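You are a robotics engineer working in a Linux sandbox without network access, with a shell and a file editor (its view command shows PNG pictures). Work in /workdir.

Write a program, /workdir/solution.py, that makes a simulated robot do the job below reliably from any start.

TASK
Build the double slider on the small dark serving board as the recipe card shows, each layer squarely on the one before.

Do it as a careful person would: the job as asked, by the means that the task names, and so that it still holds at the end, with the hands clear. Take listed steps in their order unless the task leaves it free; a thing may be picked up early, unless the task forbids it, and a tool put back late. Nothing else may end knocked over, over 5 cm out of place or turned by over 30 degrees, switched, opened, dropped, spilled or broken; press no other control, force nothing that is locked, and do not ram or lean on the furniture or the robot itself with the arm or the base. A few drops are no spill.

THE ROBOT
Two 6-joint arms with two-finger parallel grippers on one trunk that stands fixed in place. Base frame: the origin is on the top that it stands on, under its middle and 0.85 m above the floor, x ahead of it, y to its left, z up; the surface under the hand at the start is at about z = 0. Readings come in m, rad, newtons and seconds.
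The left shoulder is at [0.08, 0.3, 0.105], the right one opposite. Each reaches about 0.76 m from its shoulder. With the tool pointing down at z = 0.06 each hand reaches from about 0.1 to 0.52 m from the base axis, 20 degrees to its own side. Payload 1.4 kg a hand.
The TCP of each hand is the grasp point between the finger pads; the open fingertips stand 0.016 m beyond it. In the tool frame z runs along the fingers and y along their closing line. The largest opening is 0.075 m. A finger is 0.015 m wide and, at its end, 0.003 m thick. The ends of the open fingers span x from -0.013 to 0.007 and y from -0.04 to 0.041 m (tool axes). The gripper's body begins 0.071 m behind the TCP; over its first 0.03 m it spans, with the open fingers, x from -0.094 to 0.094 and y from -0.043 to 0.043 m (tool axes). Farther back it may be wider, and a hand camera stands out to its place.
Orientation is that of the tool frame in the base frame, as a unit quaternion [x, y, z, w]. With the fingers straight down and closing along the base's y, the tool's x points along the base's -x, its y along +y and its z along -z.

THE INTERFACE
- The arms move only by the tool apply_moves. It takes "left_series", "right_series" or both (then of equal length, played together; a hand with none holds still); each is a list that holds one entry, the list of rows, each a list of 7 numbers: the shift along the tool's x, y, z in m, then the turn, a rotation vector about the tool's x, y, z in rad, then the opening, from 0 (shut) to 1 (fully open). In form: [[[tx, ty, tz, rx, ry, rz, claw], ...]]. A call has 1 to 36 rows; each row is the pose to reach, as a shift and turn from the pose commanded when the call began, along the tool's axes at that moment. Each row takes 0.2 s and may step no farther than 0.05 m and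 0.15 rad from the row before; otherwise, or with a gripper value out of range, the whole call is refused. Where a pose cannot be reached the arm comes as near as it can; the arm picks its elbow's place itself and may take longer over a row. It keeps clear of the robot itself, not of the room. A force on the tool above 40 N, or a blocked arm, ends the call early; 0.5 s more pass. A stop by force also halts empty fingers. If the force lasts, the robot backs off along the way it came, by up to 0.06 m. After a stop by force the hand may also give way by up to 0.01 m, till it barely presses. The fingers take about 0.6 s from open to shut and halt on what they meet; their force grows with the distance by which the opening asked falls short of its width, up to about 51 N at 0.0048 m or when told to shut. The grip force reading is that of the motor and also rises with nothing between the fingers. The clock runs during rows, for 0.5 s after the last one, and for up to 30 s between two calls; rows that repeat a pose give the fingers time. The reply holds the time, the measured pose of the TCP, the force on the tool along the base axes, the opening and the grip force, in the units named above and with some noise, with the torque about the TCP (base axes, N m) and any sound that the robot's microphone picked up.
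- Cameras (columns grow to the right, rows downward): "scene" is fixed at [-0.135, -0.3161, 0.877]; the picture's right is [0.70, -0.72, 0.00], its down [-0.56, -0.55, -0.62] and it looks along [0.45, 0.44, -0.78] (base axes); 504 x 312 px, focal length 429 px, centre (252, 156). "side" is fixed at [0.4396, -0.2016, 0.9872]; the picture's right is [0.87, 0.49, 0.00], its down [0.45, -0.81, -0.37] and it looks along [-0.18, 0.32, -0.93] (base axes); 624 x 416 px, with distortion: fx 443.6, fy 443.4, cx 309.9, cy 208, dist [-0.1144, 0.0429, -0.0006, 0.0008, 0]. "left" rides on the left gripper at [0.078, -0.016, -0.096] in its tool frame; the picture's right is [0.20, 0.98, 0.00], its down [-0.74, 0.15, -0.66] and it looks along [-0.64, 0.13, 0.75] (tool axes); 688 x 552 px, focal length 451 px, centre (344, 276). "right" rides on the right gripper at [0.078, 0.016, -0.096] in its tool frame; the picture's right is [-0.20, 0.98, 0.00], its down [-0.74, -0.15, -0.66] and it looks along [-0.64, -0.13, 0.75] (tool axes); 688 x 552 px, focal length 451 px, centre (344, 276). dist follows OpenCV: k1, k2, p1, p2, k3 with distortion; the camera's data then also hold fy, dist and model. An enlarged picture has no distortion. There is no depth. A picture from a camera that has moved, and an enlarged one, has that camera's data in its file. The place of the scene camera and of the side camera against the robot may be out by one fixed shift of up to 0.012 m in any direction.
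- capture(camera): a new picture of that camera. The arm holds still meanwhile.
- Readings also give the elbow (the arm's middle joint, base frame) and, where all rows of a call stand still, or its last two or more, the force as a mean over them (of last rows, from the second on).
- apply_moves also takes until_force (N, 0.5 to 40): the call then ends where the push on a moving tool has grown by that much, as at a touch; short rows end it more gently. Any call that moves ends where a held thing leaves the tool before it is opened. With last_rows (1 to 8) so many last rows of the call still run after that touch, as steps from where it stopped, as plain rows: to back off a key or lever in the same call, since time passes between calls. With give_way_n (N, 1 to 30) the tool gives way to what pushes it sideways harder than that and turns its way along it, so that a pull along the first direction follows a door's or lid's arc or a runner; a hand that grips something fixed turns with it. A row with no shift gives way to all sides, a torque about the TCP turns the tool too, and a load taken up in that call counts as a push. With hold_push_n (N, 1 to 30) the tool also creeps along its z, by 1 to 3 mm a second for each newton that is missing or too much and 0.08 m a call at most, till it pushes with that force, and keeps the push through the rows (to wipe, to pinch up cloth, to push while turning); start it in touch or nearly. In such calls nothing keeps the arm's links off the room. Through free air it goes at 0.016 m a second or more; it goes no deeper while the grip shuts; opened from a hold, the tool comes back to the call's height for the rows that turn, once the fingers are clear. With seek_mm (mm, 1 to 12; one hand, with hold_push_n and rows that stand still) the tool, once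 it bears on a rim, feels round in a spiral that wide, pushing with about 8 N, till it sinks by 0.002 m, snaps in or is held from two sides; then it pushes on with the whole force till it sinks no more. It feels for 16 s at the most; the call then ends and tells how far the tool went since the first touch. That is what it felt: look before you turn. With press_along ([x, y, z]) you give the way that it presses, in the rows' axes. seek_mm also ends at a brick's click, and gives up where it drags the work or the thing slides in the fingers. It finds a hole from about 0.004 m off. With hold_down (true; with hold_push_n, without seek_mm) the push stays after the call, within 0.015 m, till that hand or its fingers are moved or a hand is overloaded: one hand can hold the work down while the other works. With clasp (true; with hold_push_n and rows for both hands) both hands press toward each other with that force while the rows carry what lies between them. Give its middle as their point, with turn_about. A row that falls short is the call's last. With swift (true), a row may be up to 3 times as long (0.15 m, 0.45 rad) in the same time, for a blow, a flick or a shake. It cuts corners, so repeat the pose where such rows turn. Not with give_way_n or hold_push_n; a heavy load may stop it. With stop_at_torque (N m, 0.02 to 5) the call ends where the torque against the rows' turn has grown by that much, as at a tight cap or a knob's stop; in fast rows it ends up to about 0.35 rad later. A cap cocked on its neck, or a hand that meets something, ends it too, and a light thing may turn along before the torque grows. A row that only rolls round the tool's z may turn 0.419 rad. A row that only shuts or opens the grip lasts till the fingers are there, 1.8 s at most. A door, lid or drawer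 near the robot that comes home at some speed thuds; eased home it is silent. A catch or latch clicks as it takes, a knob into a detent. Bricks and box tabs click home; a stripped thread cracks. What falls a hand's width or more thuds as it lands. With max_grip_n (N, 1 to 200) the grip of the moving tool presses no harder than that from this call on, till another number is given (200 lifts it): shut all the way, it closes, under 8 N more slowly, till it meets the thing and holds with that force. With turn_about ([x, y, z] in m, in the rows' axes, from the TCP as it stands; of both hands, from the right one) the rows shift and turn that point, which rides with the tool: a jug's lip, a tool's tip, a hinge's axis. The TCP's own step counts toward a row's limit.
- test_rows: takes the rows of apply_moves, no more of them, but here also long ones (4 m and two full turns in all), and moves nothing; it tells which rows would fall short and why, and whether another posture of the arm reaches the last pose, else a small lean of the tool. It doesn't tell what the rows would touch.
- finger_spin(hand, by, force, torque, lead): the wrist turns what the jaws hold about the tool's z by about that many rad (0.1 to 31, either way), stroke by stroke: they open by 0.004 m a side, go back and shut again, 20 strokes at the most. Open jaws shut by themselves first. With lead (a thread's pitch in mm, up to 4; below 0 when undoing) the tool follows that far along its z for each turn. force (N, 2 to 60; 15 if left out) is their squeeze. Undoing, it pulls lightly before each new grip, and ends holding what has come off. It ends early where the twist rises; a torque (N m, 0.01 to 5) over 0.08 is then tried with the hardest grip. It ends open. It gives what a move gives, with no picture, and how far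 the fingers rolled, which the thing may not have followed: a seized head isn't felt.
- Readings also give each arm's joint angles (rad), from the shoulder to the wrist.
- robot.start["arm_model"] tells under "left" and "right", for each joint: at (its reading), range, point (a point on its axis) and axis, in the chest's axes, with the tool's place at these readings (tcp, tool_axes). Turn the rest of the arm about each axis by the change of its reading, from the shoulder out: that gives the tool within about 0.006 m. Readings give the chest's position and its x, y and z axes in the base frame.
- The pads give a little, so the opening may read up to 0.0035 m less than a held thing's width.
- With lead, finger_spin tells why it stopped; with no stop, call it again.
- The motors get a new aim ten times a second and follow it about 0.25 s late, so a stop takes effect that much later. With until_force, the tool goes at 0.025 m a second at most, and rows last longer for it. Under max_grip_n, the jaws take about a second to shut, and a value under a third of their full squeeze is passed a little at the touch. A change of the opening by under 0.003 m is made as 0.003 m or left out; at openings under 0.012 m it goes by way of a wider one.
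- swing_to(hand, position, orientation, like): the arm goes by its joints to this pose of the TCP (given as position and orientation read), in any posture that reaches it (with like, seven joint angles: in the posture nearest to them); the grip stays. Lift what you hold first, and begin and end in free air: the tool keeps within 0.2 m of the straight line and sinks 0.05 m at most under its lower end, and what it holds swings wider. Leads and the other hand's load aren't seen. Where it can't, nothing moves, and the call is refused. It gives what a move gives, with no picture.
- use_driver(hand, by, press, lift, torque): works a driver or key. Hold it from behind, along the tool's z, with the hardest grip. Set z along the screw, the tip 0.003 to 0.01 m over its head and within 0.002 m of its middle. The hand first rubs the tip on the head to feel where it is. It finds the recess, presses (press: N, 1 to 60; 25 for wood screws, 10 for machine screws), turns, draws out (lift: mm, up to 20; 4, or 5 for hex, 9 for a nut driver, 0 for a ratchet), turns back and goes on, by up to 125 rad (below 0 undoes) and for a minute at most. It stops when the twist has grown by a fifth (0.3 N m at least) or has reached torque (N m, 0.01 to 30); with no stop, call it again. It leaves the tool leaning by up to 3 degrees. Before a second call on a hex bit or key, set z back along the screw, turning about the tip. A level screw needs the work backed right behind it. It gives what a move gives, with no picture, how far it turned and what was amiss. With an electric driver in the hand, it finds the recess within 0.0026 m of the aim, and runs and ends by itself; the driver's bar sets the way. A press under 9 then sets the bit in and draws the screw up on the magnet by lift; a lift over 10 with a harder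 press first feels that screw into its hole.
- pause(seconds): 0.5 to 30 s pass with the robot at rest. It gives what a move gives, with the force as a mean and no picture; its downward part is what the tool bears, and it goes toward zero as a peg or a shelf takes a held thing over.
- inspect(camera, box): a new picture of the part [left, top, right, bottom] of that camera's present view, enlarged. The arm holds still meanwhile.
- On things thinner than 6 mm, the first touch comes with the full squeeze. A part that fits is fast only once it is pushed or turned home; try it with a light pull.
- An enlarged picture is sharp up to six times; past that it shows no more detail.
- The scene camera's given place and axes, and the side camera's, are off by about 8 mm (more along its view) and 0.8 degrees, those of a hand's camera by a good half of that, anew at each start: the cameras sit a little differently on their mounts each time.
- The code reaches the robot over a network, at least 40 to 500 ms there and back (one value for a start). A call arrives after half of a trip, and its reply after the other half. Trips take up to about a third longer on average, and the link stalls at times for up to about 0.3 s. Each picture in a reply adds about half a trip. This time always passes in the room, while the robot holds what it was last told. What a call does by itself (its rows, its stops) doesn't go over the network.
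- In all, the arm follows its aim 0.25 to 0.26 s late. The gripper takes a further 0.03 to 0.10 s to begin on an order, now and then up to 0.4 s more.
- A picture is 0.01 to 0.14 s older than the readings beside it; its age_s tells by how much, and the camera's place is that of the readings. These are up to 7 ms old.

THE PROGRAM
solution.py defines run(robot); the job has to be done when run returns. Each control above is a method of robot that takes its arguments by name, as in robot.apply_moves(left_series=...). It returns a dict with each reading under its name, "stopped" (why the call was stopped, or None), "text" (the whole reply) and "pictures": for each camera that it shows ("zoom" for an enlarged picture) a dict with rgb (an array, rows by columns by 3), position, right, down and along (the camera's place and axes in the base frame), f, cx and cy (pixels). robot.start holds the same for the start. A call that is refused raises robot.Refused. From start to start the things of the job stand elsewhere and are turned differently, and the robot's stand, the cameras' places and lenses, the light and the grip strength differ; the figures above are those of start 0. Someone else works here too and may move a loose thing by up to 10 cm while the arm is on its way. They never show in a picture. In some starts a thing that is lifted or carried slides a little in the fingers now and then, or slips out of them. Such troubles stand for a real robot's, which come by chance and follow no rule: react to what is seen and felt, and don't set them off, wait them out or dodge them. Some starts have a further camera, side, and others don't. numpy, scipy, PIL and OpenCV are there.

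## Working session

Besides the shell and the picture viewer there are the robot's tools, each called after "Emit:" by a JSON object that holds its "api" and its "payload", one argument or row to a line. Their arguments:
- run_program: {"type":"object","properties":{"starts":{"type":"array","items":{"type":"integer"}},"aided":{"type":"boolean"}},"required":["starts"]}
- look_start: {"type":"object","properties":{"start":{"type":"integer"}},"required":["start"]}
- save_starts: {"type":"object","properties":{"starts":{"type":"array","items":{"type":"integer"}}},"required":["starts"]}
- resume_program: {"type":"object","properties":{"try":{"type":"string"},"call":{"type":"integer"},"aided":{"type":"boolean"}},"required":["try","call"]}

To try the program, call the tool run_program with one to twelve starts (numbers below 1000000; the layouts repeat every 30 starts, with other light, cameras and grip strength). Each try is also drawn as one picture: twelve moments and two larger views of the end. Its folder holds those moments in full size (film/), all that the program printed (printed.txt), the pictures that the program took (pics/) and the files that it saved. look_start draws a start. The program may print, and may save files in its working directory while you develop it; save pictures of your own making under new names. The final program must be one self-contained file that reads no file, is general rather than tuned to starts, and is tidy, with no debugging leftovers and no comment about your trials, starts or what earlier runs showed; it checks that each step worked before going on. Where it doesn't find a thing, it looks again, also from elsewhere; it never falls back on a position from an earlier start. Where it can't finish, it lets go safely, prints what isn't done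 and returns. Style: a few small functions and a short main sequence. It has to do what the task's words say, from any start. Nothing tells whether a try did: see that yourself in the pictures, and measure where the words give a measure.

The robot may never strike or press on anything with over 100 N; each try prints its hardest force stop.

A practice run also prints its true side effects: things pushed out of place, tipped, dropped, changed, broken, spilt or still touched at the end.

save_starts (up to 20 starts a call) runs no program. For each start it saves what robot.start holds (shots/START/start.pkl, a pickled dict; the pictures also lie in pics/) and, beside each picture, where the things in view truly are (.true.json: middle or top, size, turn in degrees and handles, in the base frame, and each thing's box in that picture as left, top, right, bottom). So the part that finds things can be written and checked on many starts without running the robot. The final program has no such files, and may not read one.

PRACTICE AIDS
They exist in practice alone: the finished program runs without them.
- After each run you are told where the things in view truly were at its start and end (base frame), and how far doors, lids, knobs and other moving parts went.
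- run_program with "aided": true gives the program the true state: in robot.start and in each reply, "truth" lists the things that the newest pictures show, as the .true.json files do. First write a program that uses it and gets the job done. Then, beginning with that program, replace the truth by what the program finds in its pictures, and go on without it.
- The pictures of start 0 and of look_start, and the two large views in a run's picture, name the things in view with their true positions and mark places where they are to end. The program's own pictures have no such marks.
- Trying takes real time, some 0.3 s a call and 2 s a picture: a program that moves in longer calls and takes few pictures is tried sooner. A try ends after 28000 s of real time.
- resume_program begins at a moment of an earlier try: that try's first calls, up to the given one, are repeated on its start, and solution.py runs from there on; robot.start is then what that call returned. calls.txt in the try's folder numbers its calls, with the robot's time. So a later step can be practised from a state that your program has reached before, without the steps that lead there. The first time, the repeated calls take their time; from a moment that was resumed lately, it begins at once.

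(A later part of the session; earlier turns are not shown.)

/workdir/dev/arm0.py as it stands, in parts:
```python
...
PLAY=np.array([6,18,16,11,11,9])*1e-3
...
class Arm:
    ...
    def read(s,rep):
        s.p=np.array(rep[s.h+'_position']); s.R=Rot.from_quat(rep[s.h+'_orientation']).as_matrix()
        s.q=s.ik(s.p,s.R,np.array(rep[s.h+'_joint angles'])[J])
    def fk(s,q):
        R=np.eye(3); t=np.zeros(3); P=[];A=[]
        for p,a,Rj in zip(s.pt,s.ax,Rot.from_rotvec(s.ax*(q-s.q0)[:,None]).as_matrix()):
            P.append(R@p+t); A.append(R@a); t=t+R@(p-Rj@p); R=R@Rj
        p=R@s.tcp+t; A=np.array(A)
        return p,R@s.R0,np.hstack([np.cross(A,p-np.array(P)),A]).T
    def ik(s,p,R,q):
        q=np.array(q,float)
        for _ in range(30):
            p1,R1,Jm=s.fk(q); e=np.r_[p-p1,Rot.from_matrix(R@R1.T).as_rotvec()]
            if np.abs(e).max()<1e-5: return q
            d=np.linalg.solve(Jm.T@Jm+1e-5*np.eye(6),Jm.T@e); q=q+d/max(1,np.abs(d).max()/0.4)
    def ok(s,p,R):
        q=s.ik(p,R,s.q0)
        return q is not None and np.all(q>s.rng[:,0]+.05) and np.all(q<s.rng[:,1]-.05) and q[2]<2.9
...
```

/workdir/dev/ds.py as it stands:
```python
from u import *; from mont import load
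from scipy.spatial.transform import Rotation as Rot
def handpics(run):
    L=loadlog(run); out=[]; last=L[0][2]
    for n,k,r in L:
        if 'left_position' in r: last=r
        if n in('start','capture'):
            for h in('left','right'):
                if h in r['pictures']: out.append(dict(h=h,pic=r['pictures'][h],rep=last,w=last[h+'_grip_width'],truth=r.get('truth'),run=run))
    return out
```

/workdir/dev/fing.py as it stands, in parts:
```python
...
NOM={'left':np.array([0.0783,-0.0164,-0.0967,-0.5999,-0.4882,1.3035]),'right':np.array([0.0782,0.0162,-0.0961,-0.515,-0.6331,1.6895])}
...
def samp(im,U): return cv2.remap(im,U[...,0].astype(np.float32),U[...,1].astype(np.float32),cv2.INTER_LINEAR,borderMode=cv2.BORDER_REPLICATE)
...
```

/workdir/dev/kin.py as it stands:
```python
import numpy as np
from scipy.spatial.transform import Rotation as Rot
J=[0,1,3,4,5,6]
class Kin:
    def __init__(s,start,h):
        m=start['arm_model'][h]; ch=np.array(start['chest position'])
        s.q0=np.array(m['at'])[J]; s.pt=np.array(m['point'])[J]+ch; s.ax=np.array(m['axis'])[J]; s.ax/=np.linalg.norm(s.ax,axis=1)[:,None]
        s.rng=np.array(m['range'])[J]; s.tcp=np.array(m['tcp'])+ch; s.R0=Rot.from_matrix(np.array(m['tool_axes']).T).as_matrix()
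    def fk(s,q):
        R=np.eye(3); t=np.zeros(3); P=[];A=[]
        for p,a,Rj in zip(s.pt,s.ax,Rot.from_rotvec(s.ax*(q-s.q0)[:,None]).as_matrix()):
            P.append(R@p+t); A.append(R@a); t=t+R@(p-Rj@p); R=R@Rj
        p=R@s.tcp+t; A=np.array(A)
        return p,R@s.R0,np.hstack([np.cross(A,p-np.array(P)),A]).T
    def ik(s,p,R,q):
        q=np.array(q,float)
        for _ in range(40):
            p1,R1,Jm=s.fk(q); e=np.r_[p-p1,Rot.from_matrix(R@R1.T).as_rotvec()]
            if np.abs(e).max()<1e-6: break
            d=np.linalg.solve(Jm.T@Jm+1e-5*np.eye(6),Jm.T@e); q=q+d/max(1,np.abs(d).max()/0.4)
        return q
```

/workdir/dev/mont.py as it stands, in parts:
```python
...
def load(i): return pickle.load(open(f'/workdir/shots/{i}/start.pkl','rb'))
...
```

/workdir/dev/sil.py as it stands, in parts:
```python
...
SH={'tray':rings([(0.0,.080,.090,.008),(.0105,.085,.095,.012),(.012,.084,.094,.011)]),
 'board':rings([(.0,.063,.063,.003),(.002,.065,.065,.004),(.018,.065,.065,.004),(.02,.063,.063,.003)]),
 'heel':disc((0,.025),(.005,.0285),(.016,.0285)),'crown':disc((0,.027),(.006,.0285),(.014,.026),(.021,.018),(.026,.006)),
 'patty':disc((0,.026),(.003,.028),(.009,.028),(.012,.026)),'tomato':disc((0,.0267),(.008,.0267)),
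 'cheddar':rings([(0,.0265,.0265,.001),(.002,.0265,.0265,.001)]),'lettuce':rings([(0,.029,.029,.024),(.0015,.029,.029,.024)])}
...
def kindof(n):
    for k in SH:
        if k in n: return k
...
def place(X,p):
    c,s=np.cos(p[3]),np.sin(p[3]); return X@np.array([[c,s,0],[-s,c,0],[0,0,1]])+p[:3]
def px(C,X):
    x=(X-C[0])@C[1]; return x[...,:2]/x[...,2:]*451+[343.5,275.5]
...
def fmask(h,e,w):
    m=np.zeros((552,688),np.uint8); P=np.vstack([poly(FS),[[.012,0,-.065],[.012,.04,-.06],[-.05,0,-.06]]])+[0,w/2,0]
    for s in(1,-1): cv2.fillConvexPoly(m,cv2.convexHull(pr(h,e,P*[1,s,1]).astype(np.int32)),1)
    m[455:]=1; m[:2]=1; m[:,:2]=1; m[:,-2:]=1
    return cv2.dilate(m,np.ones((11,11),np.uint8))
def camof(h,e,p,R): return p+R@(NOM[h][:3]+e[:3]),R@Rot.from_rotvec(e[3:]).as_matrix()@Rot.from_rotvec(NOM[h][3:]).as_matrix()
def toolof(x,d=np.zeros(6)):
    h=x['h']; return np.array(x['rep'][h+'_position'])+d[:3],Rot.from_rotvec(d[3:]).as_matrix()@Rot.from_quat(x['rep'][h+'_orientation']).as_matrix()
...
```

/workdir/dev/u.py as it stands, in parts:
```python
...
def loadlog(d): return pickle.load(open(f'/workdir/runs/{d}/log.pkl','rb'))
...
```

View /workdir/dev/m.png

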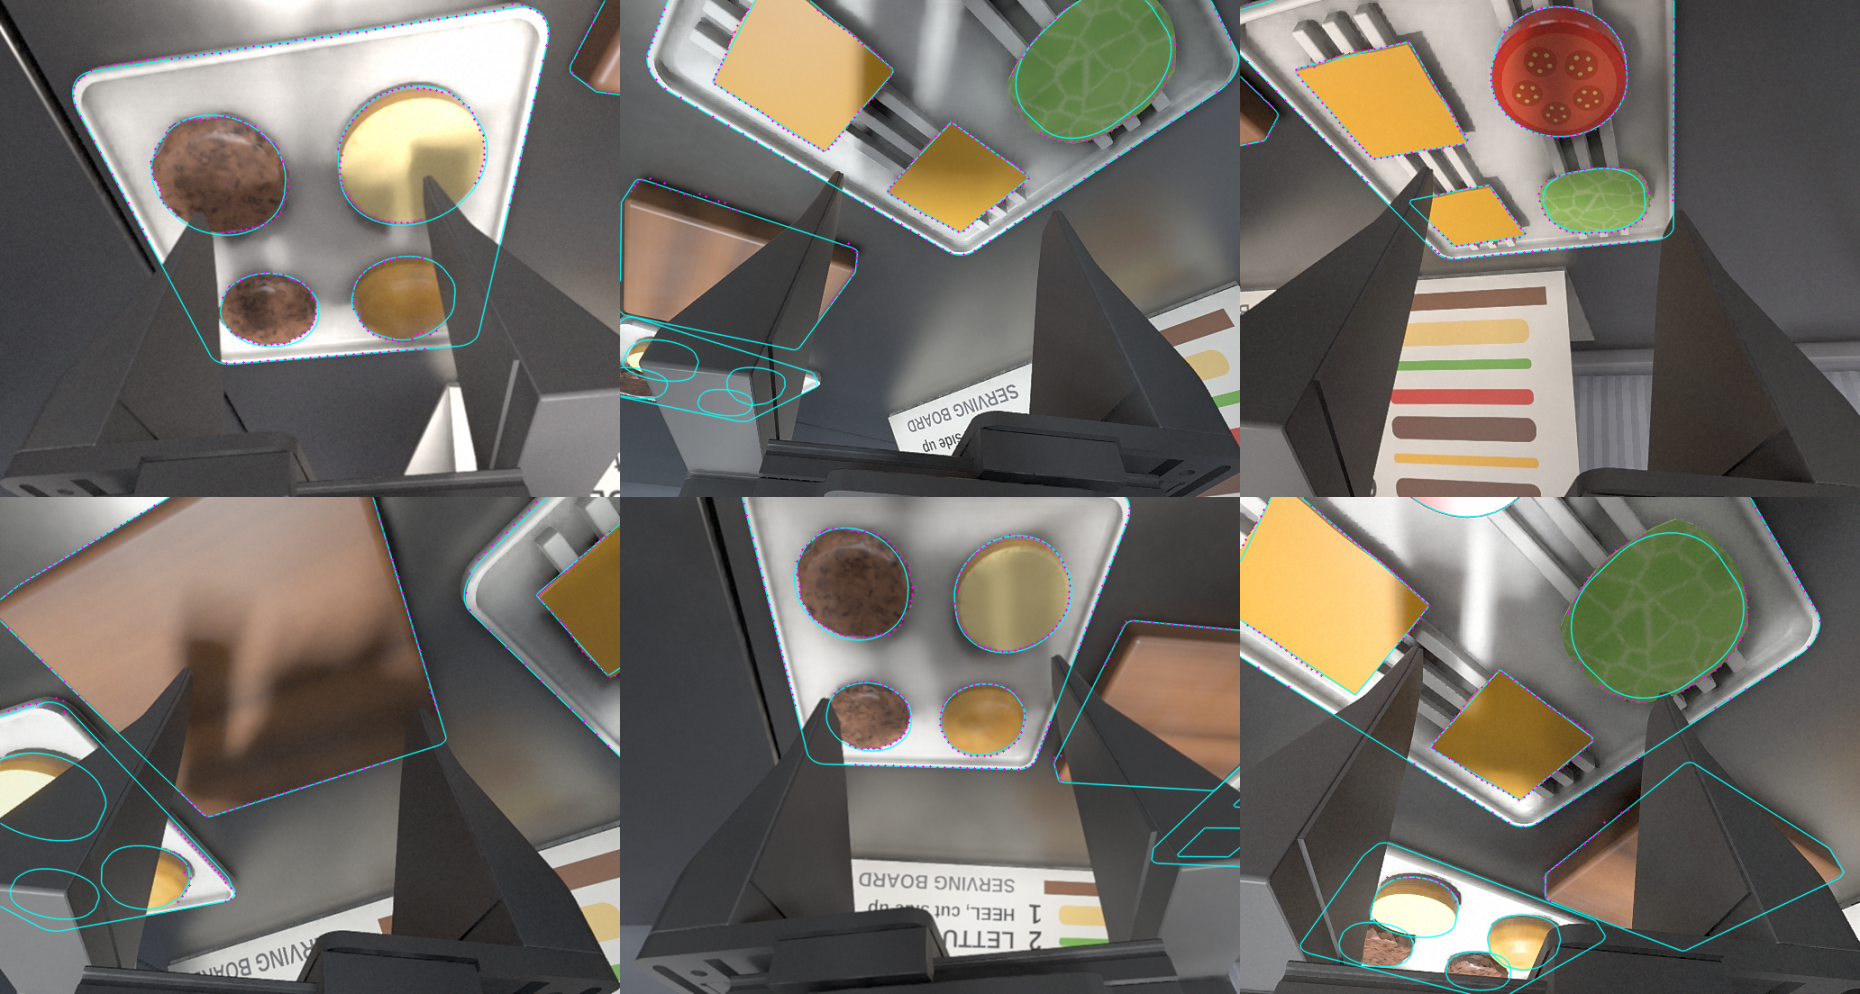

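```bash
cd /workdir/dev; cat > shp.py <<'E'
from sil import *
R=pickle.load(open('ba.pkl','rb'))
# residual by model height and, for lettuce, by angle
for k in SH:
    D=[]
    for P,TH in R.values():
        for x in P:
            C=camof(x['h'],x['e'],*toolof(x,x['d']))
            for (i,Y,U,n),(kk,r,_) in zip(x['M'],x['r']):
                if kk!=k: continue
                W=place(Y,TH[i][1]); z=(W-C[0])@C[1][:,2]; v=W-C[0]; v/=np.linalg.norm(v,axis=1)[:,None]
                rad=W-TH[i][1][:3]; rad[:,2]=0; rad/=np.linalg.norm(rad,axis=1)[:,None]
                a=((px(C,W+rad*1e-4)-px(C,W))*n).sum(1)*10; b=((px(C,W+[0,0,1e-4])-px(C,W))*n).sum(1)*10
                D.append(np.c_[Y[:,2],a,b,r,np.arctan2(Y[:,1],Y[:,0])])
    D=np.vstack(D); zs=np.unique(SH[k][:,2]); s=k+': '
    for z in zs:
        m=np.abs(D[:,0]-z)<1e-4
        if m.sum()>40:
            o=least_squares(lambda c:D[m,1:3]@c+D[m,3],[0,0],loss='cauchy'); s+=' z=%.1f n=%d dr=%.2f dz=%.2f |'%(z*1e3,m.sum(),*o.x)
    print(s)
    if k=='lettuce': print([round(float(np.median((-D[:,3]/D[:,1])[np.abs(((D[:,4]-a+np.pi/4)%(np.pi/2))-np.pi/4)<.13])),1) for a in np.arange(0,1.5,.26)])
np.set_printoptions(precision=1,suppress=True,linewidth=200)
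for run,(P,TH) in R.items():
    for h in('left','right'):
        K=Kin(loadlog(run)[0][2],h); X=[x for x in P if x['h']==h]; A=[];B=[];Hs=[]
        for x in X:
            q=K.ik(*toolof(x),np.array(x['rep'][h+'_joint angles'])[J]); x['q']=q; x['dq']=K.ik(*toolof(x,x['d']),q)-q
        def f(o,w=np.array([1e3]*3+[200]*3)):
            out=[]
            for x in X:
                p,Rr,_=K.fk(x['q']+o); p1,R1=toolof(x,x['d']); out.append(np.r_[p-p1,Rot.from_matrix(Rr@R1.T).as_rotvec()]*w)
            return np.ravel(out)
        o=least_squares(f,np.zeros(6)); r=f(o.x,np.array([1e3]*3+[57.3]*3)).reshape(-1,6)
        print(run,h,'offs deg',np.degrees(o.x),'rms',np.sqrt((r**2).mean(0)))
        if run in('005_start0','005_start7') and h=='left':
            pq=X[0]['q']
            for x in X: print('    ',np.degrees(x['dq']),np.sign(x['q']-pq).astype(int),np.degrees(x['q']).round()); pq=x['q']
E
python3 shp.py
```

```text
tray:  z=0.0 n=573 dr=2.00 dz=5.02 | z=10.5 n=3718 dr=0.01 dz=-0.03 | z=12.0 n=3006 dr=0.15 dz=-0.15 |
board:  z=0.0 n=106 dr=-0.53 dz=-0.32 | z=2.0 n=1693 dr=-0.01 dz=0.10 | z=18.0 n=2271 dr=0.00 dz=-0.07 | z=20.0 n=603 dr=-0.06 dz=-0.06 |
heel:  z=0.0 n=149 dr=1.10 dz=1.27 | z=5.0 n=639 dr=-0.81 dz=-1.32 | z=16.0 n=1273 dr=-0.11 dz=-0.36 |
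crown:  z=0.0 n=788 dr=0.97 dz=1.12 | z=6.0 n=356 dr=0.21 dz=0.72 | z=14.0 n=536 dr=-0.26 dz=1.40 | z=21.0 n=115 dr=-0.66 dz=1.92 |
patty:  z=0.0 n=313 dr=2.45 dz=3.29 | z=3.0 n=988 dr=0.66 dz=1.42 | z=9.0 n=1332 dr=1.13 dz=-3.54 | z=12.0 n=637 dr=0.49 dz=-1.37 |
tomato:  z=0.0 n=512 dr=-0.11 dz=-0.31 | z=8.0 n=1112 dr=0.05 dz=-0.05 |
cheddar:  z=0.0 n=2286 dr=0.18 dz=0.06 | z=2.0 n=2643 dr=0.21 dz=0.00 |
lettuce:  z=0.0 n=759 dr=1.95 dz=1.28 | z=1.5 n=985 dr=1.82 dz=0.33 |
[2.0, 1.8, 1.7, 2.3, 1.8, 1.6]
005_start0 left offs deg [ 1.5 -3.4  2.9 -3.8 -0.6  0.4] rms [3.1 5.6 1.2 0.3 0.3 0.4]
     [ 0.4 -4.2  4.3 -4.7 -1.3 -0.2] [0 0 0 0 0 0] [ 17.  13. 100.  67.  90.  27.]
     [ 0.8 -4.1  3.3 -3.6 -1.  -0.6] [-1 -1  1 -1  1 -1] [ 15.  -0. 109.  51.  96.  16.]
     [ 0.9 -3.9  3.5 -3.6 -0.9  0.3] [ 1  1 -1  1  1  1] [ 24.   6. 103.  54. 101.  33.]
     [ 0.5 -4.   3.3 -3.7 -1.  -1. ] [-1 -1  1  1 -1 -1] [ 14.   3. 104.  57.  87. -12.]
     [ 0.6 -4.3  3.8 -4.1 -0.5 -0.2] [ 1 -1 -1  1 -1 -1] [ 16.   3. 103.  62.  85. -22.]
     [ 2.4 -2.5  2.2 -4.1 -0.1  1.7] [ 1  1  1 -1  1 -1] [ 59.  12. 104.  58.  86. -30.]
     [ 3.2 -1.6  1.  -2.9  0.2  2.3] [ 1 -1  1 -1  1  1] [ 71.   2. 113.  47.  98.  22.]
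     [ 3.  -2.6  1.9 -3.7  0.1  1.5] [-1 -1  1  1 -1 -1] [ 58.   2. 115.  49.  82. -28.]
005_start0 right offs deg [-0.   0.5 -0.7  0.8  0.  -1.7] rms [0.9 0.8 0.6 0.3 0.3 0.3]
005_start1 left offs deg [ 0.   0.5 -0.4  0.7  0.7  0.3] rms [0.5 1.9 0.5 0.5 0.3 0.2]
005_start1 right offs deg [ 1.6 -1.5  1.4 -2.   1.2  2.3] rms [1.8 2.9 1.7 0.5 0.3 0.6]
005_start12 left offs deg [ 0.5  0.7 -1.   1.   1.5 -0.8] rms [0.7 1.5 0.7 0.3 0.2 0.2]
005_start12 right offs deg [-1.4  2.3 -1.7  2.9 -0.3 -1.6] rms [1.4 1.9 1.7 0.4 0.2 0.3]
005_start15 left offs deg [-0.9  1.7 -1.2  2.1  0.6  1.1] rms [1.1 1.3 1.  0.2 0.2 0.2]
005_start15 right offs deg [-2.6  5.6 -3.2  3.9 -1.5  1.3] rms [1.8 1.9 3.6 0.5 0.3 0.2]
005_start19 left offs deg [ 0.2 -1.   1.3 -1.2 -1.5  1.3] rms [1.3 1.6 2.4 0.4 0.6 0.3]
005_start19 right offs deg [-0.9  2.4 -1.8  2.6 -0.2 -1.9] rms [2.  4.  1.2 0.4 0.3 0.3]
005_start2 left offs deg [-0.2  0.2  0.9  0.7  1.1  4.7] rms [0.7 1.  0.6 0.3 0.1 0.2]
005_start2 right offs deg [ 0.8  1.5 -1.2  2.   2.9  2.9] rms [3.6 3.4 2.8 0.6 0.4 0.5]
005_start7 left offs deg [ 2.5 -1.4  1.2 -3.   2.5  1.7] rms [2.7 1.4 1.2 0.3 0.5 0.2]
     [ 2.8 -2.   2.  -3.6  2.7  2.1] [0 0 0 0 0 0] [ 42.  10. 108.  60.  89. -23.]
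     [ 3.4 -2.1  1.8 -3.2  3.2  2.4] [-1 -1  1  1 -1  1] [ 37.   5. 108.  61.  88. -20.]
     [ 3.3 -1.8  1.2 -2.8  2.9  2.6] [ 1 -1  1 -1  1  1] [ 46.  -6. 121.  53.  91.   5.]
     [ 3.3 -2.3  1.5 -2.8  2.4  2.6] [-1 -1 -1  1 -1  1] [ 35.  -7. 116.  70.  90.  26.]
     [ 2.6 -2.2  1.9 -3.   2.6  1.5] [ 1  1 -1 -1  1 -1] [ 39.   5. 104.  62.  91.   5.]
     [ 2.2 -0.9  0.4 -2.5  3.1  1.2] [ 1  1 -1 -1 -1 -1] [ 59.  25.  78.  59.  82. -22.]
     [ 2.1  0.1 -0.8 -1.7  1.6  1.1] [-1  1 -1  1  1  1] [59. 37. 54. 78. 94. 24.]
     [ 2.8 -0.7  0.4 -2.6  3.   1.6] [ 1 -1  1 -1 -1 -1] [63. 18. 84. 63. 92.  8.]
005_start7 right offs deg [-2.1  1.7 -1.5  2.6 -2.3  1.6] rms [2.6 3.3 1.6 0.5 0.3 0.4]
005_start9 left offs deg [-0.2 -0.1  0.5  0.6  0.1  2. ] rms [1.5 1.  1.  0.4 0.5 0.3]
005_start9 right offs deg [-1.   3.5 -2.9  4.6  1.9 -1. ] rms [4.  3.1 4.8 0.7 0.5 0.3]
```

```bash
cd /workdir/dev; cat > em.py <<'E'
from sil import *
R=pickle.load(open('ba.pkl','rb')); np.set_printoptions(precision=2,suppress=True,linewidth=200)
G=[]
for run,(P,TH) in R.items():
    for h in('left','right'):
        K=Kin(loadlog(run)[0][2],h); X=[x for x in P if x['h']==h]; pq=None
        for x in X:
            x['q']=K.ik(*toolof(x),np.array(x['rep'][h+'_joint angles'])[J]); x['s']=np.zeros(6) if pq is None else np.sign(x['q']-pq); pq=x['q']
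        G.append((run,h,K,X))
def model(K,x,o,names):
    q=x['q'].copy(); t=np.zeros(3); tt=np.zeros(3); rb=np.zeros(3); rt=np.zeros(3); i=0
    for n in names:
        k=SZ[n]; v=o[i:i+k]; i+=k
        if n=='off': q=q+v
        if n=='gain': q=q+v*(x['q']-K.q0)
        if n=='lash': q=q+v*x['s']
        if n=='base': t=v
        if n=='brot': rb=v
        if n=='tool': tt=v
        if n=='trot': rt=v
    p,Rr,_=K.fk(q); B=Rot.from_rotvec(rb).as_matrix()
    return B@(p+Rr@tt-K.pt[0])+K.pt[0]+t,B@Rr@Rot.from_rotvec(rt).as_matrix()
SZ=dict(off=6,gain=6,lash=6,base=3,brot=3,tool=3,trot=3)
for names in (['off'],['off','base'],['off','tool'],['off','gain'],['off','base','tool'],['off','base','brot'],['off','base','lash'],['off','base','gain'],['off','base','tool','trot'],['off','base','tool','lash']):
    rs=[];os=[]
    for run,h,K,X in G:
        def f(o,raw=False):
            out=[]
            for x in X:
                p,Rr=model(K,x,o,names); p1,R1=toolof(x,x['d']); e=np.r_[p-p1,Rot.from_matrix(Rr@R1.T).as_rotvec()]
                if 'W' not in x: x['W']=np.linalg.cholesky(np.linalg.inv(np.linalg.inv(x['H'])*4+np.diag([.0002]*3+[.001]*3)**2)).T
                out.append(e*([1e3]*3+[57.3]*3) if raw else x['W']@e)
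            return np.ravel(out) if raw else np.r_[np.ravel(out),o*10]
        n=sum(SZ[k] for k in names); o=least_squares(f,np.zeros(n),max_nfev=6); rs.append(f(o.x,True).reshape(-1,6)); os.append(o.x)
    r=np.vstack(rs); print(names,'rms',np.sqrt((r**2).mean(0)),'med',np.median(abs(r),0))
    if names in(['off','base'],['off','base','tool'],['off','base','lash']): print('    mean',np.mean(os,0)*1e3,'\n    std',np.std(os,0)*1e3)
E
python3 em.py
```

```text
['off'] rms [2.49 2.61 1.82 0.62 0.67 0.4 ] med [1.55 1.63 0.9  0.34 0.39 0.25]
['off', 'base'] rms [1.09 1.18 0.9  0.44 0.53 0.34] med [0.68 0.67 0.39 0.31 0.27 0.22]
    mean [  5.36  -1.24 -14.53  39.93   2.23  21.66   5.8   -1.23  -5.65] 
    std [10.14  8.98 18.87 61.86 26.55 33.25 11.92  2.88  7.12]
['off', 'tool'] rms [2.04 2.41 1.58 0.57 0.52 0.36] med [1.16 1.4  0.84 0.36 0.33 0.27]
['off', 'gain'] rms [1.4  1.64 1.16 0.52 0.45 0.47] med [0.8  0.86 0.62 0.32 0.25 0.24]
['off', 'base', 'tool'] rms [0.97 1.2  0.86 0.42 0.47 0.33] med [0.55 0.65 0.45 0.3  0.25 0.22]
    mean [  3.97   1.98 -15.33  36.99   3.39  20.16   6.19  -1.45  -7.16   1.12   0.48  -2.41] 
    std [10.06  9.38 15.38 61.03 26.21 32.27 12.04  3.15  6.3   1.6   1.37  3.44]
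['off', 'base', 'brot'] rms [0.9  0.99 0.71 0.37 0.34 0.33] med [0.56 0.65 0.39 0.27 0.18 0.21]
['off', 'base', 'lash'] rms [0.94 0.89 0.79 0.38 0.46 0.23] med [0.5  0.63 0.43 0.29 0.27 0.15]
    mean [  5.88   4.27 -18.05  37.38   2.97  21.64   4.71  -0.86  -4.76  -3.54  -0.12   0.13   0.49  -2.06   2.27] 
    std [ 7.85  9.98 28.75 65.29 25.05 32.64 11.35  3.29  8.44  1.19  1.72  1.4   1.95  1.2   2.71]
['off', 'base', 'gain'] rms [0.87 1.   0.8  0.37 0.38 0.27] med [0.46 0.6  0.36 0.26 0.21 0.17]
['off', 'base', 'tool', 'trot'] rms [0.91 1.13 0.81 0.44 0.38 0.33] med [0.5  0.62 0.53 0.28 0.22 0.23]
['off', 'base', 'tool', 'lash'] rms [0.8  0.88 0.73 0.38 0.41 0.23] med [0.39 0.58 0.4  0.28 0.22 0.14]
```

```bash
cd /workdir/dev; cat >> em.py <<'E'
E
python3 - <<'E'
src=open('em.py').read().split('for names in (')[0]; exec(src)
names=['off','base']; O=[]
for run,h,K,X in G:
    def f(o):
        out=[]
        for x in X:
            p,Rr=model(K,x,o,names); p1,R1=toolof(x,x['d']); e=np.r_[p-p1,Rot.from_matrix(Rr@R1.T).as_rotvec()]
            out.append(np.linalg.cholesky(np.linalg.inv(np.linalg.inv(x['H'])*4+np.diag([.0007]*3+[.004]*3)**2)).T@e)
        return np.r_[np.ravel(out),o/([.02,.02,.03,.08,.04,.04]+[.03]*3)]
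    o=least_squares(f,np.zeros(9)).x; O.append(np.r_[o,K.fk(K.q0+o[:6])[0]+o[6:]-K.fk(K.q0)[0],np.abs([x['d'][:3] for x in X]).max(0)])
O=np.array(O)*1e3; print(O.round(0)); print(O.mean(0),O.std(0))
for x in handpics('005_start15'):
    b=[t['centre'] for t in x['truth'] or [] if 'board' in t['name']]; print(x['h'],x['rep']['time_s'],x['rep'][x['h']+'_position'],b)
E
```

```text
[[  4. -10.  -6. -59. -17. -13. -16.   2.  -1.  -1.  -1.   1.  15.  14.   7.]
 [  5.   2.  -8.  19.   1. -24.   3.  -0.  -2.   0.   0.   1.   2.   3.   1.]
 [  9.  -7.   8.  16.  11.  14.   6.  -1.  -1.  -0.  -2.   1.   2.   5.   1.]
 [ 18.  13. -14. -37.  19.  32. -10.  -5.   1.   2.   0.  -2.   8.  10.   3.]
 [ 12.  -1.  -3.  16.  28. -11.   4.  -1.  -1.   0.   0.   1.   3.   3.   2.]
 [ -6.   9. -27.  80.  -8. -10.  11.   1.  -8.  -2.  -0.  -2.   6.  11.   8.]
 [  4. -13. -20.  80.  12.  38.  12.  -2. -10.  -3.  -3.   2.   2.   8.   4.]
 [ -5.  -5. -20. 134. -26.  63.  27.  -4. -10.  -1.   1.   3.   3.   7.   8.]
 [  1.   3.  16. -35. -30.  19.  -4.   4.   4.   1.  -2.  -2.   9.   6.   4.]
 [  3.  12.  -5.  50.  -4. -14.  11.  -1.  -1.   1.  -0.  -1.   7.  12.   5.]
 [  0.  -2. -10.  44.  20.  85.   2.  -0.  -9.  -6.   1.  -4.   2.   9.   7.]
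 [ 15.  -3.   1.  45.  47.  53.  10.   2.  -3.  -1.   1.   0.   8.   9.   3.]
 [ 11.  -6.  -6. -45.  39.  -4. -13.  -4.  -1.  -1.  -1.   0.   5.  15.   6.]
 [ -6.   2.   2.  44. -38.  58.  11.  -6.  -1.   0.   1.   1.   4.  11.   2.]
 [ -3. -11.  -7.  37.  -1.  35.   3.  -1.  -6.  -5.  -2.   0.   5.   6.   4.]
 [ 28.   5. -32. 126.  32.  29.  24.  -4. -13.   1.   1.  -1.   5.  19.   9.]]
[ 5.56 -0.66 -8.28 32.18  5.28 21.87  4.97 -1.3  -3.85 -0.81 -0.47 -0.11  5.36  9.22  4.6 ] [ 9.19  7.63 12.16 55.27 24.4  31.6  11.51  2.64  4.67  1.96  1.3   1.71  3.39  4.27  2.33]
left 0.0 [0.398, 0.2938, 0.1095] [[0.39, -0.076, 0.01]]
right 0.0 [0.3976, -0.2937, 0.1308] [[0.39, -0.076, 0.01]]
left 2.5 [0.2635, 0.0992, 0.1195] [[0.39, -0.076, 0.01]]
left 4.7 [0.2574, 0.1247, 0.1094] [[0.39, -0.076, 0.01]]
left 6.9 [0.2927, 0.1793, 0.1056] [[0.39, -0.076, 0.01]]
left 8.7 [0.2434, 0.1595, 0.0911] [[0.39, -0.076, 0.01]]
left 11.7 [0.2655, 0.1519, 0.1173] [[0.39, -0.076, 0.01]]
left 14.7 [0.4035, -0.048, 0.0764] [[0.333, -0.061, 0.01]]
left 16.5 [0.3626, -0.0917, 0.1032] [[0.333, -0.061, 0.01]]
left 19.2 [0.3738, -0.0798, 0.0674] [[0.333, -0.061, 0.01]]
right 25.1 [0.2575, -0.233, 0.0677] [[0.333, -0.061, 0.01]]
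right 27.1 [0.2588, -0.2643, 0.1356] [[0.333, -0.061, 0.01]]
right 29.6 [0.2858, -0.2315, 0.1115] [[0.333, -0.061, 0.01]]
right 31.6 [0.2089, -0.2836, 0.1341] [[0.333, -0.061, 0.01]]
right 33.7 [0.2153, -0.2684, 0.0798] [[0.333, -0.061, 0.01]]
right 36.3 [0.367, -0.1298, 0.094] [[0.333, -0.061, 0.01]]
right 38.3 [0.3716, -0.081, 0.1361] [[0.333, -0.061, 0.01]]
right 40.7 [0.3762, -0.0994, 0.1112] [[0.333, -0.061, 0.01]]
```

```bash
cd /workdir/dev; cat > col.py <<'E'
from sil import *; import json
np.set_printoptions(precision=2,suppress=True,linewidth=200)
R=pickle.load(open('ba.pkl','rb')); D={}
def feat(P):
    L=np.log(P+8.); a=L[...,0]-L[...,1]; b=L[...,1]-L[...,2]; return np.stack([np.degrees(np.arctan2(b,a)),np.hypot(a,b),a,b,P.mean(-1)],-1)
rng=np.random.default_rng(0)
for P,TH in R.values():
    for x in P:
        C=camof(x['h'],x['e'],*toolof(x,x['d'])); m=fmask(x['h'],x['e'],x['w']); im=cv2.GaussianBlur(x['pic']['rgb'].astype(np.float32),(0,0),1.5)
        for k,p in TH:
            if np.linalg.norm(p[:3]-C[0])>.33: continue
            h=SH[k][:,2].max(); r=.055 if k=='board' else .017; X=np.c_[rng.uniform(-r,r,(60,2)),np.full(60,h*(.8 if k=='crown' else 1))]
            if k=='tray': X[:,0]*=.2; X[:,1]*=4; X[:,2]=.004
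            U=px(C,place(X,p)); ok=(samp(1-m,U[None])[0]>0)&(U[:,0]>0)&(U[:,0]<687)&(U[:,1]>0)
            if ok.sum()>25: D.setdefault(('hand',k),[]).append(np.median(feat(samp(im,U[ok][None])[0]),0))
for i in range(20):
    s=load(i)
    for c in('scene','side'):
        im=s['pictures'][c]['rgb'].astype(np.float32)
        for t in json.load(open(f'../shots/{i}/pics/000_{c}.true.json'))['things']:
            k=kindof(t['name'])
            if k and k!='tray':
                l,tp,r,b=t['box']; u,v=(l+r)//2,(tp+b)//2; d=max(2,(r-l)//6); f=np.median(feat(im[max(0,v-d):v+d,max(0,u-d):u+d]).reshape(-1,5),0)
                if f[1]>.08: D.setdefault(('fixed',k),[]).append(f)
for k in sorted(D,key=lambda k:k[::-1]):
    A=np.array(D[k]); print(k,len(A),*[n+str(np.percentile(A[:,j],[0,5,50,95,100]).round(2 if 0<j<4 else 0).tolist()) for j,n in((0,'hue'),(1,'sat'),(2,'a'),(4,'lum'))])
E
python3 col.py
```

```text
Traceback (most recent call last):
  File "/workdir/dev/col.py", line 23, in <module>
    l,tp,r,b=t['box']; u,v=(l+r)//2,(tp+b)//2; d=max(2,(r-l)//6); f=np.median(feat(im[max(0,v-d):v+d,max(0,u-d):u+d]).reshape(-1,5),0)
             ~^^^^^^^
KeyError: 'box'
```

```bash
cd /workdir; ls; ls dev runs; cat dev/arm0.py; cat dev/kin.py
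```

```text
dev
pics
runs
shots
solution.py
start0
dev:
arm0.py
ba.pkl
ba.py
base.py
col.py
ds.py
e1.py
e2.py
e3.py
e4.py
e5.py
em.py
fing.pkl
fing.py
kin.py
lag.py
m.png
m1.png
m2.png
mont.py
show.py
shp.py
sil.py
stats.py
u.py

runs:
002_start0
003_start0
004_start0
004_start3
004_start5
005_start0
005_start1
005_start12
005_start15
005_start19
005_start2
005_start7
005_start9
006_start0
import numpy as np, pickle, cv2
from scipy.spatial.transform import Rotation as Rot
LOG=[]
J=[0,1,3,4,5,6]
PLAY=np.array([6,18,16,11,11,9])*1e-3
SAG=np.array([0,-1,-2,0,0,0])*1e-3
def down(yaw, lean=0.0):
    return Rot.from_euler('ZY',[yaw,-lean]).as_matrix()@np.diag([-1.,1,-1])
class Rec:
    def __init__(s,r): s.r=r; s.start=r.start; s.last=r.start; s.Refused=r.Refused; LOG.append(('start',{},r.start))
    def __getattr__(s,n):
        def f(**k):
            rep=getattr(s.r,n)(**k); LOG.append((n,k,rep))
            if 'left_position' in rep: s.last=rep
            return rep
        return f
class Arm:
    def __init__(s,robot,h):
        s.r=robot; s.h=h; start=robot.start
        m=start['arm_model'][h]; ch=np.array(start['chest position'])
        s.q0=np.array(m['at'])[J]; s.pt=np.array(m['point'])[J]+ch; s.ax=np.array(m['axis'])[J]; s.ax/=np.linalg.norm(s.ax,axis=1)[:,None]
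        s.rng=np.array(m['range'])[J]; s.tcp=np.array(m['tcp'])+ch; s.R0=Rot.from_matrix(np.array(m['tool_axes']).T).as_matrix()
        s.lag=np.zeros(6); s.w=0.075; s.read(start)
    def read(s,rep):
        s.p=np.array(rep[s.h+'_position']); s.R=Rot.from_quat(rep[s.h+'_orientation']).as_matrix()
        s.q=s.ik(s.p,s.R,np.array(rep[s.h+'_joint angles'])[J])
    def fk(s,q):
        R=np.eye(3); t=np.zeros(3); P=[];A=[]
        for p,a,Rj in zip(s.pt,s.ax,Rot.from_rotvec(s.ax*(q-s.q0)[:,None]).as_matrix()):
            P.append(R@p+t); A.append(R@a); t=t+R@(p-Rj@p); R=R@Rj
        p=R@s.tcp+t; A=np.array(A)
        return p,R@s.R0,np.hstack([np.cross(A,p-np.array(P)),A]).T
    def ik(s,p,R,q):
        q=np.array(q,float)
        for _ in range(30):
            p1,R1,Jm=s.fk(q); e=np.r_[p-p1,Rot.from_matrix(R@R1.T).as_rotvec()]
            if np.abs(e).max()<1e-5: return q
            d=np.linalg.solve(Jm.T@Jm+1e-5*np.eye(6),Jm.T@e); q=q+d/max(1,np.abs(d).max()/0.4)
    def ok(s,p,R):
        q=s.ik(p,R,s.q0)
        return q is not None and np.all(q>s.rng[:,0]+.05) and np.all(q<s.rng[:,1]-.05) and q[2]<2.9
    def move(s,p=None,R=None,w=None,step=0.03,hold=1,**k):
        p=s.p if p is None else np.array(p); R=s.R if R is None else R
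        if w is not None: s.w=w
        rv=Rot.from_matrix(R@s.R.T).as_rotvec()
        n=int(max(1,np.ceil(np.linalg.norm(p-s.p)/step),np.ceil(np.linalg.norm(rv)/0.09)))
        pc,Rc,_=s.fk(s.q+s.lag+SAG); q=s.q; lag=s.lag.copy(); at=s.q.copy(); rows=[]
        for i in range(1,n+1):
            q=s.ik(s.p+(p-s.p)*i/n,Rot.from_rotvec(rv*i/n).as_matrix()@s.R,q)
            go=np.abs(q-at)>0.0012; lag[go]=(np.sign(q-at)*PLAY)[go]; at[go]=q[go]
            p1,R1,_=s.fk(at+lag+SAG)
            rows.append([*(Rc.T@(p1-pc)),*Rot.from_matrix(Rc.T@R1).as_rotvec(),s.w/0.075])
        rows+=[rows[-1]]*hold
        rep=s.r.apply_moves(**{s.h+'_series':[np.array(rows).tolist()]},**k)
        s.read(rep); s.lag=np.clip(at+lag-s.q,-1.4*PLAY,1.4*PLAY)
        LOG.append(('err',dict(h=s.h,dp=s.p-p,dr=Rot.from_matrix(s.R@R.T).as_rotvec(),n=n),{}))
        return rep
def things(robot,name): return [t for t in robot.start['truth'] if t['name']==name]
def dump(): pickle.dump(LOG,open('log.pkl','wb'))
import numpy as np
from scipy.spatial.transform import Rotation as Rot
J=[0,1,3,4,5,6]
class Kin:
    def __init__(s,start,h):
        m=start['arm_model'][h]; ch=np.array(start['chest position'])
        s.q0=np.array(m['at'])[J]; s.pt=np.array(m['point'])[J]+ch; s.ax=np.array(m['axis'])[J]; s.ax/=np.linalg.norm(s.ax,axis=1)[:,None]
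        s.rng=np.array(m['range'])[J]; s.tcp=np.array(m['tcp'])+ch; s.R0=Rot.from_matrix(np.array(m['tool_axes']).T).as_matrix()
    def fk(s,q):
        R=np.eye(3); t=np.zeros(3); P=[];A=[]
        for p,a,Rj in zip(s.pt,s.ax,Rot.from_rotvec(s.ax*(q-s.q0)[:,None]).as_matrix()):
            P.append(R@p+t); A.append(R@a); t=t+R@(p-Rj@p); R=R@Rj
        p=R@s.tcp+t; A=np.array(A)
        return p,R@s.R0,np.hstack([np.cross(A,p-np.array(P)),A]).T
    def ik(s,p,R,q):
        q=np.array(q,float)
        for _ in range(40):
            p1,R1,Jm=s.fk(q); e=np.r_[p-p1,Rot.from_matrix(R@R1.T).as_rotvec()]
            if np.abs(e).max()<1e-6: break
            d=np.linalg.solve(Jm.T@Jm+1e-5*np.eye(6),Jm.T@e); q=q+d/max(1,np.abs(d).max()/0.4)
        return q
```

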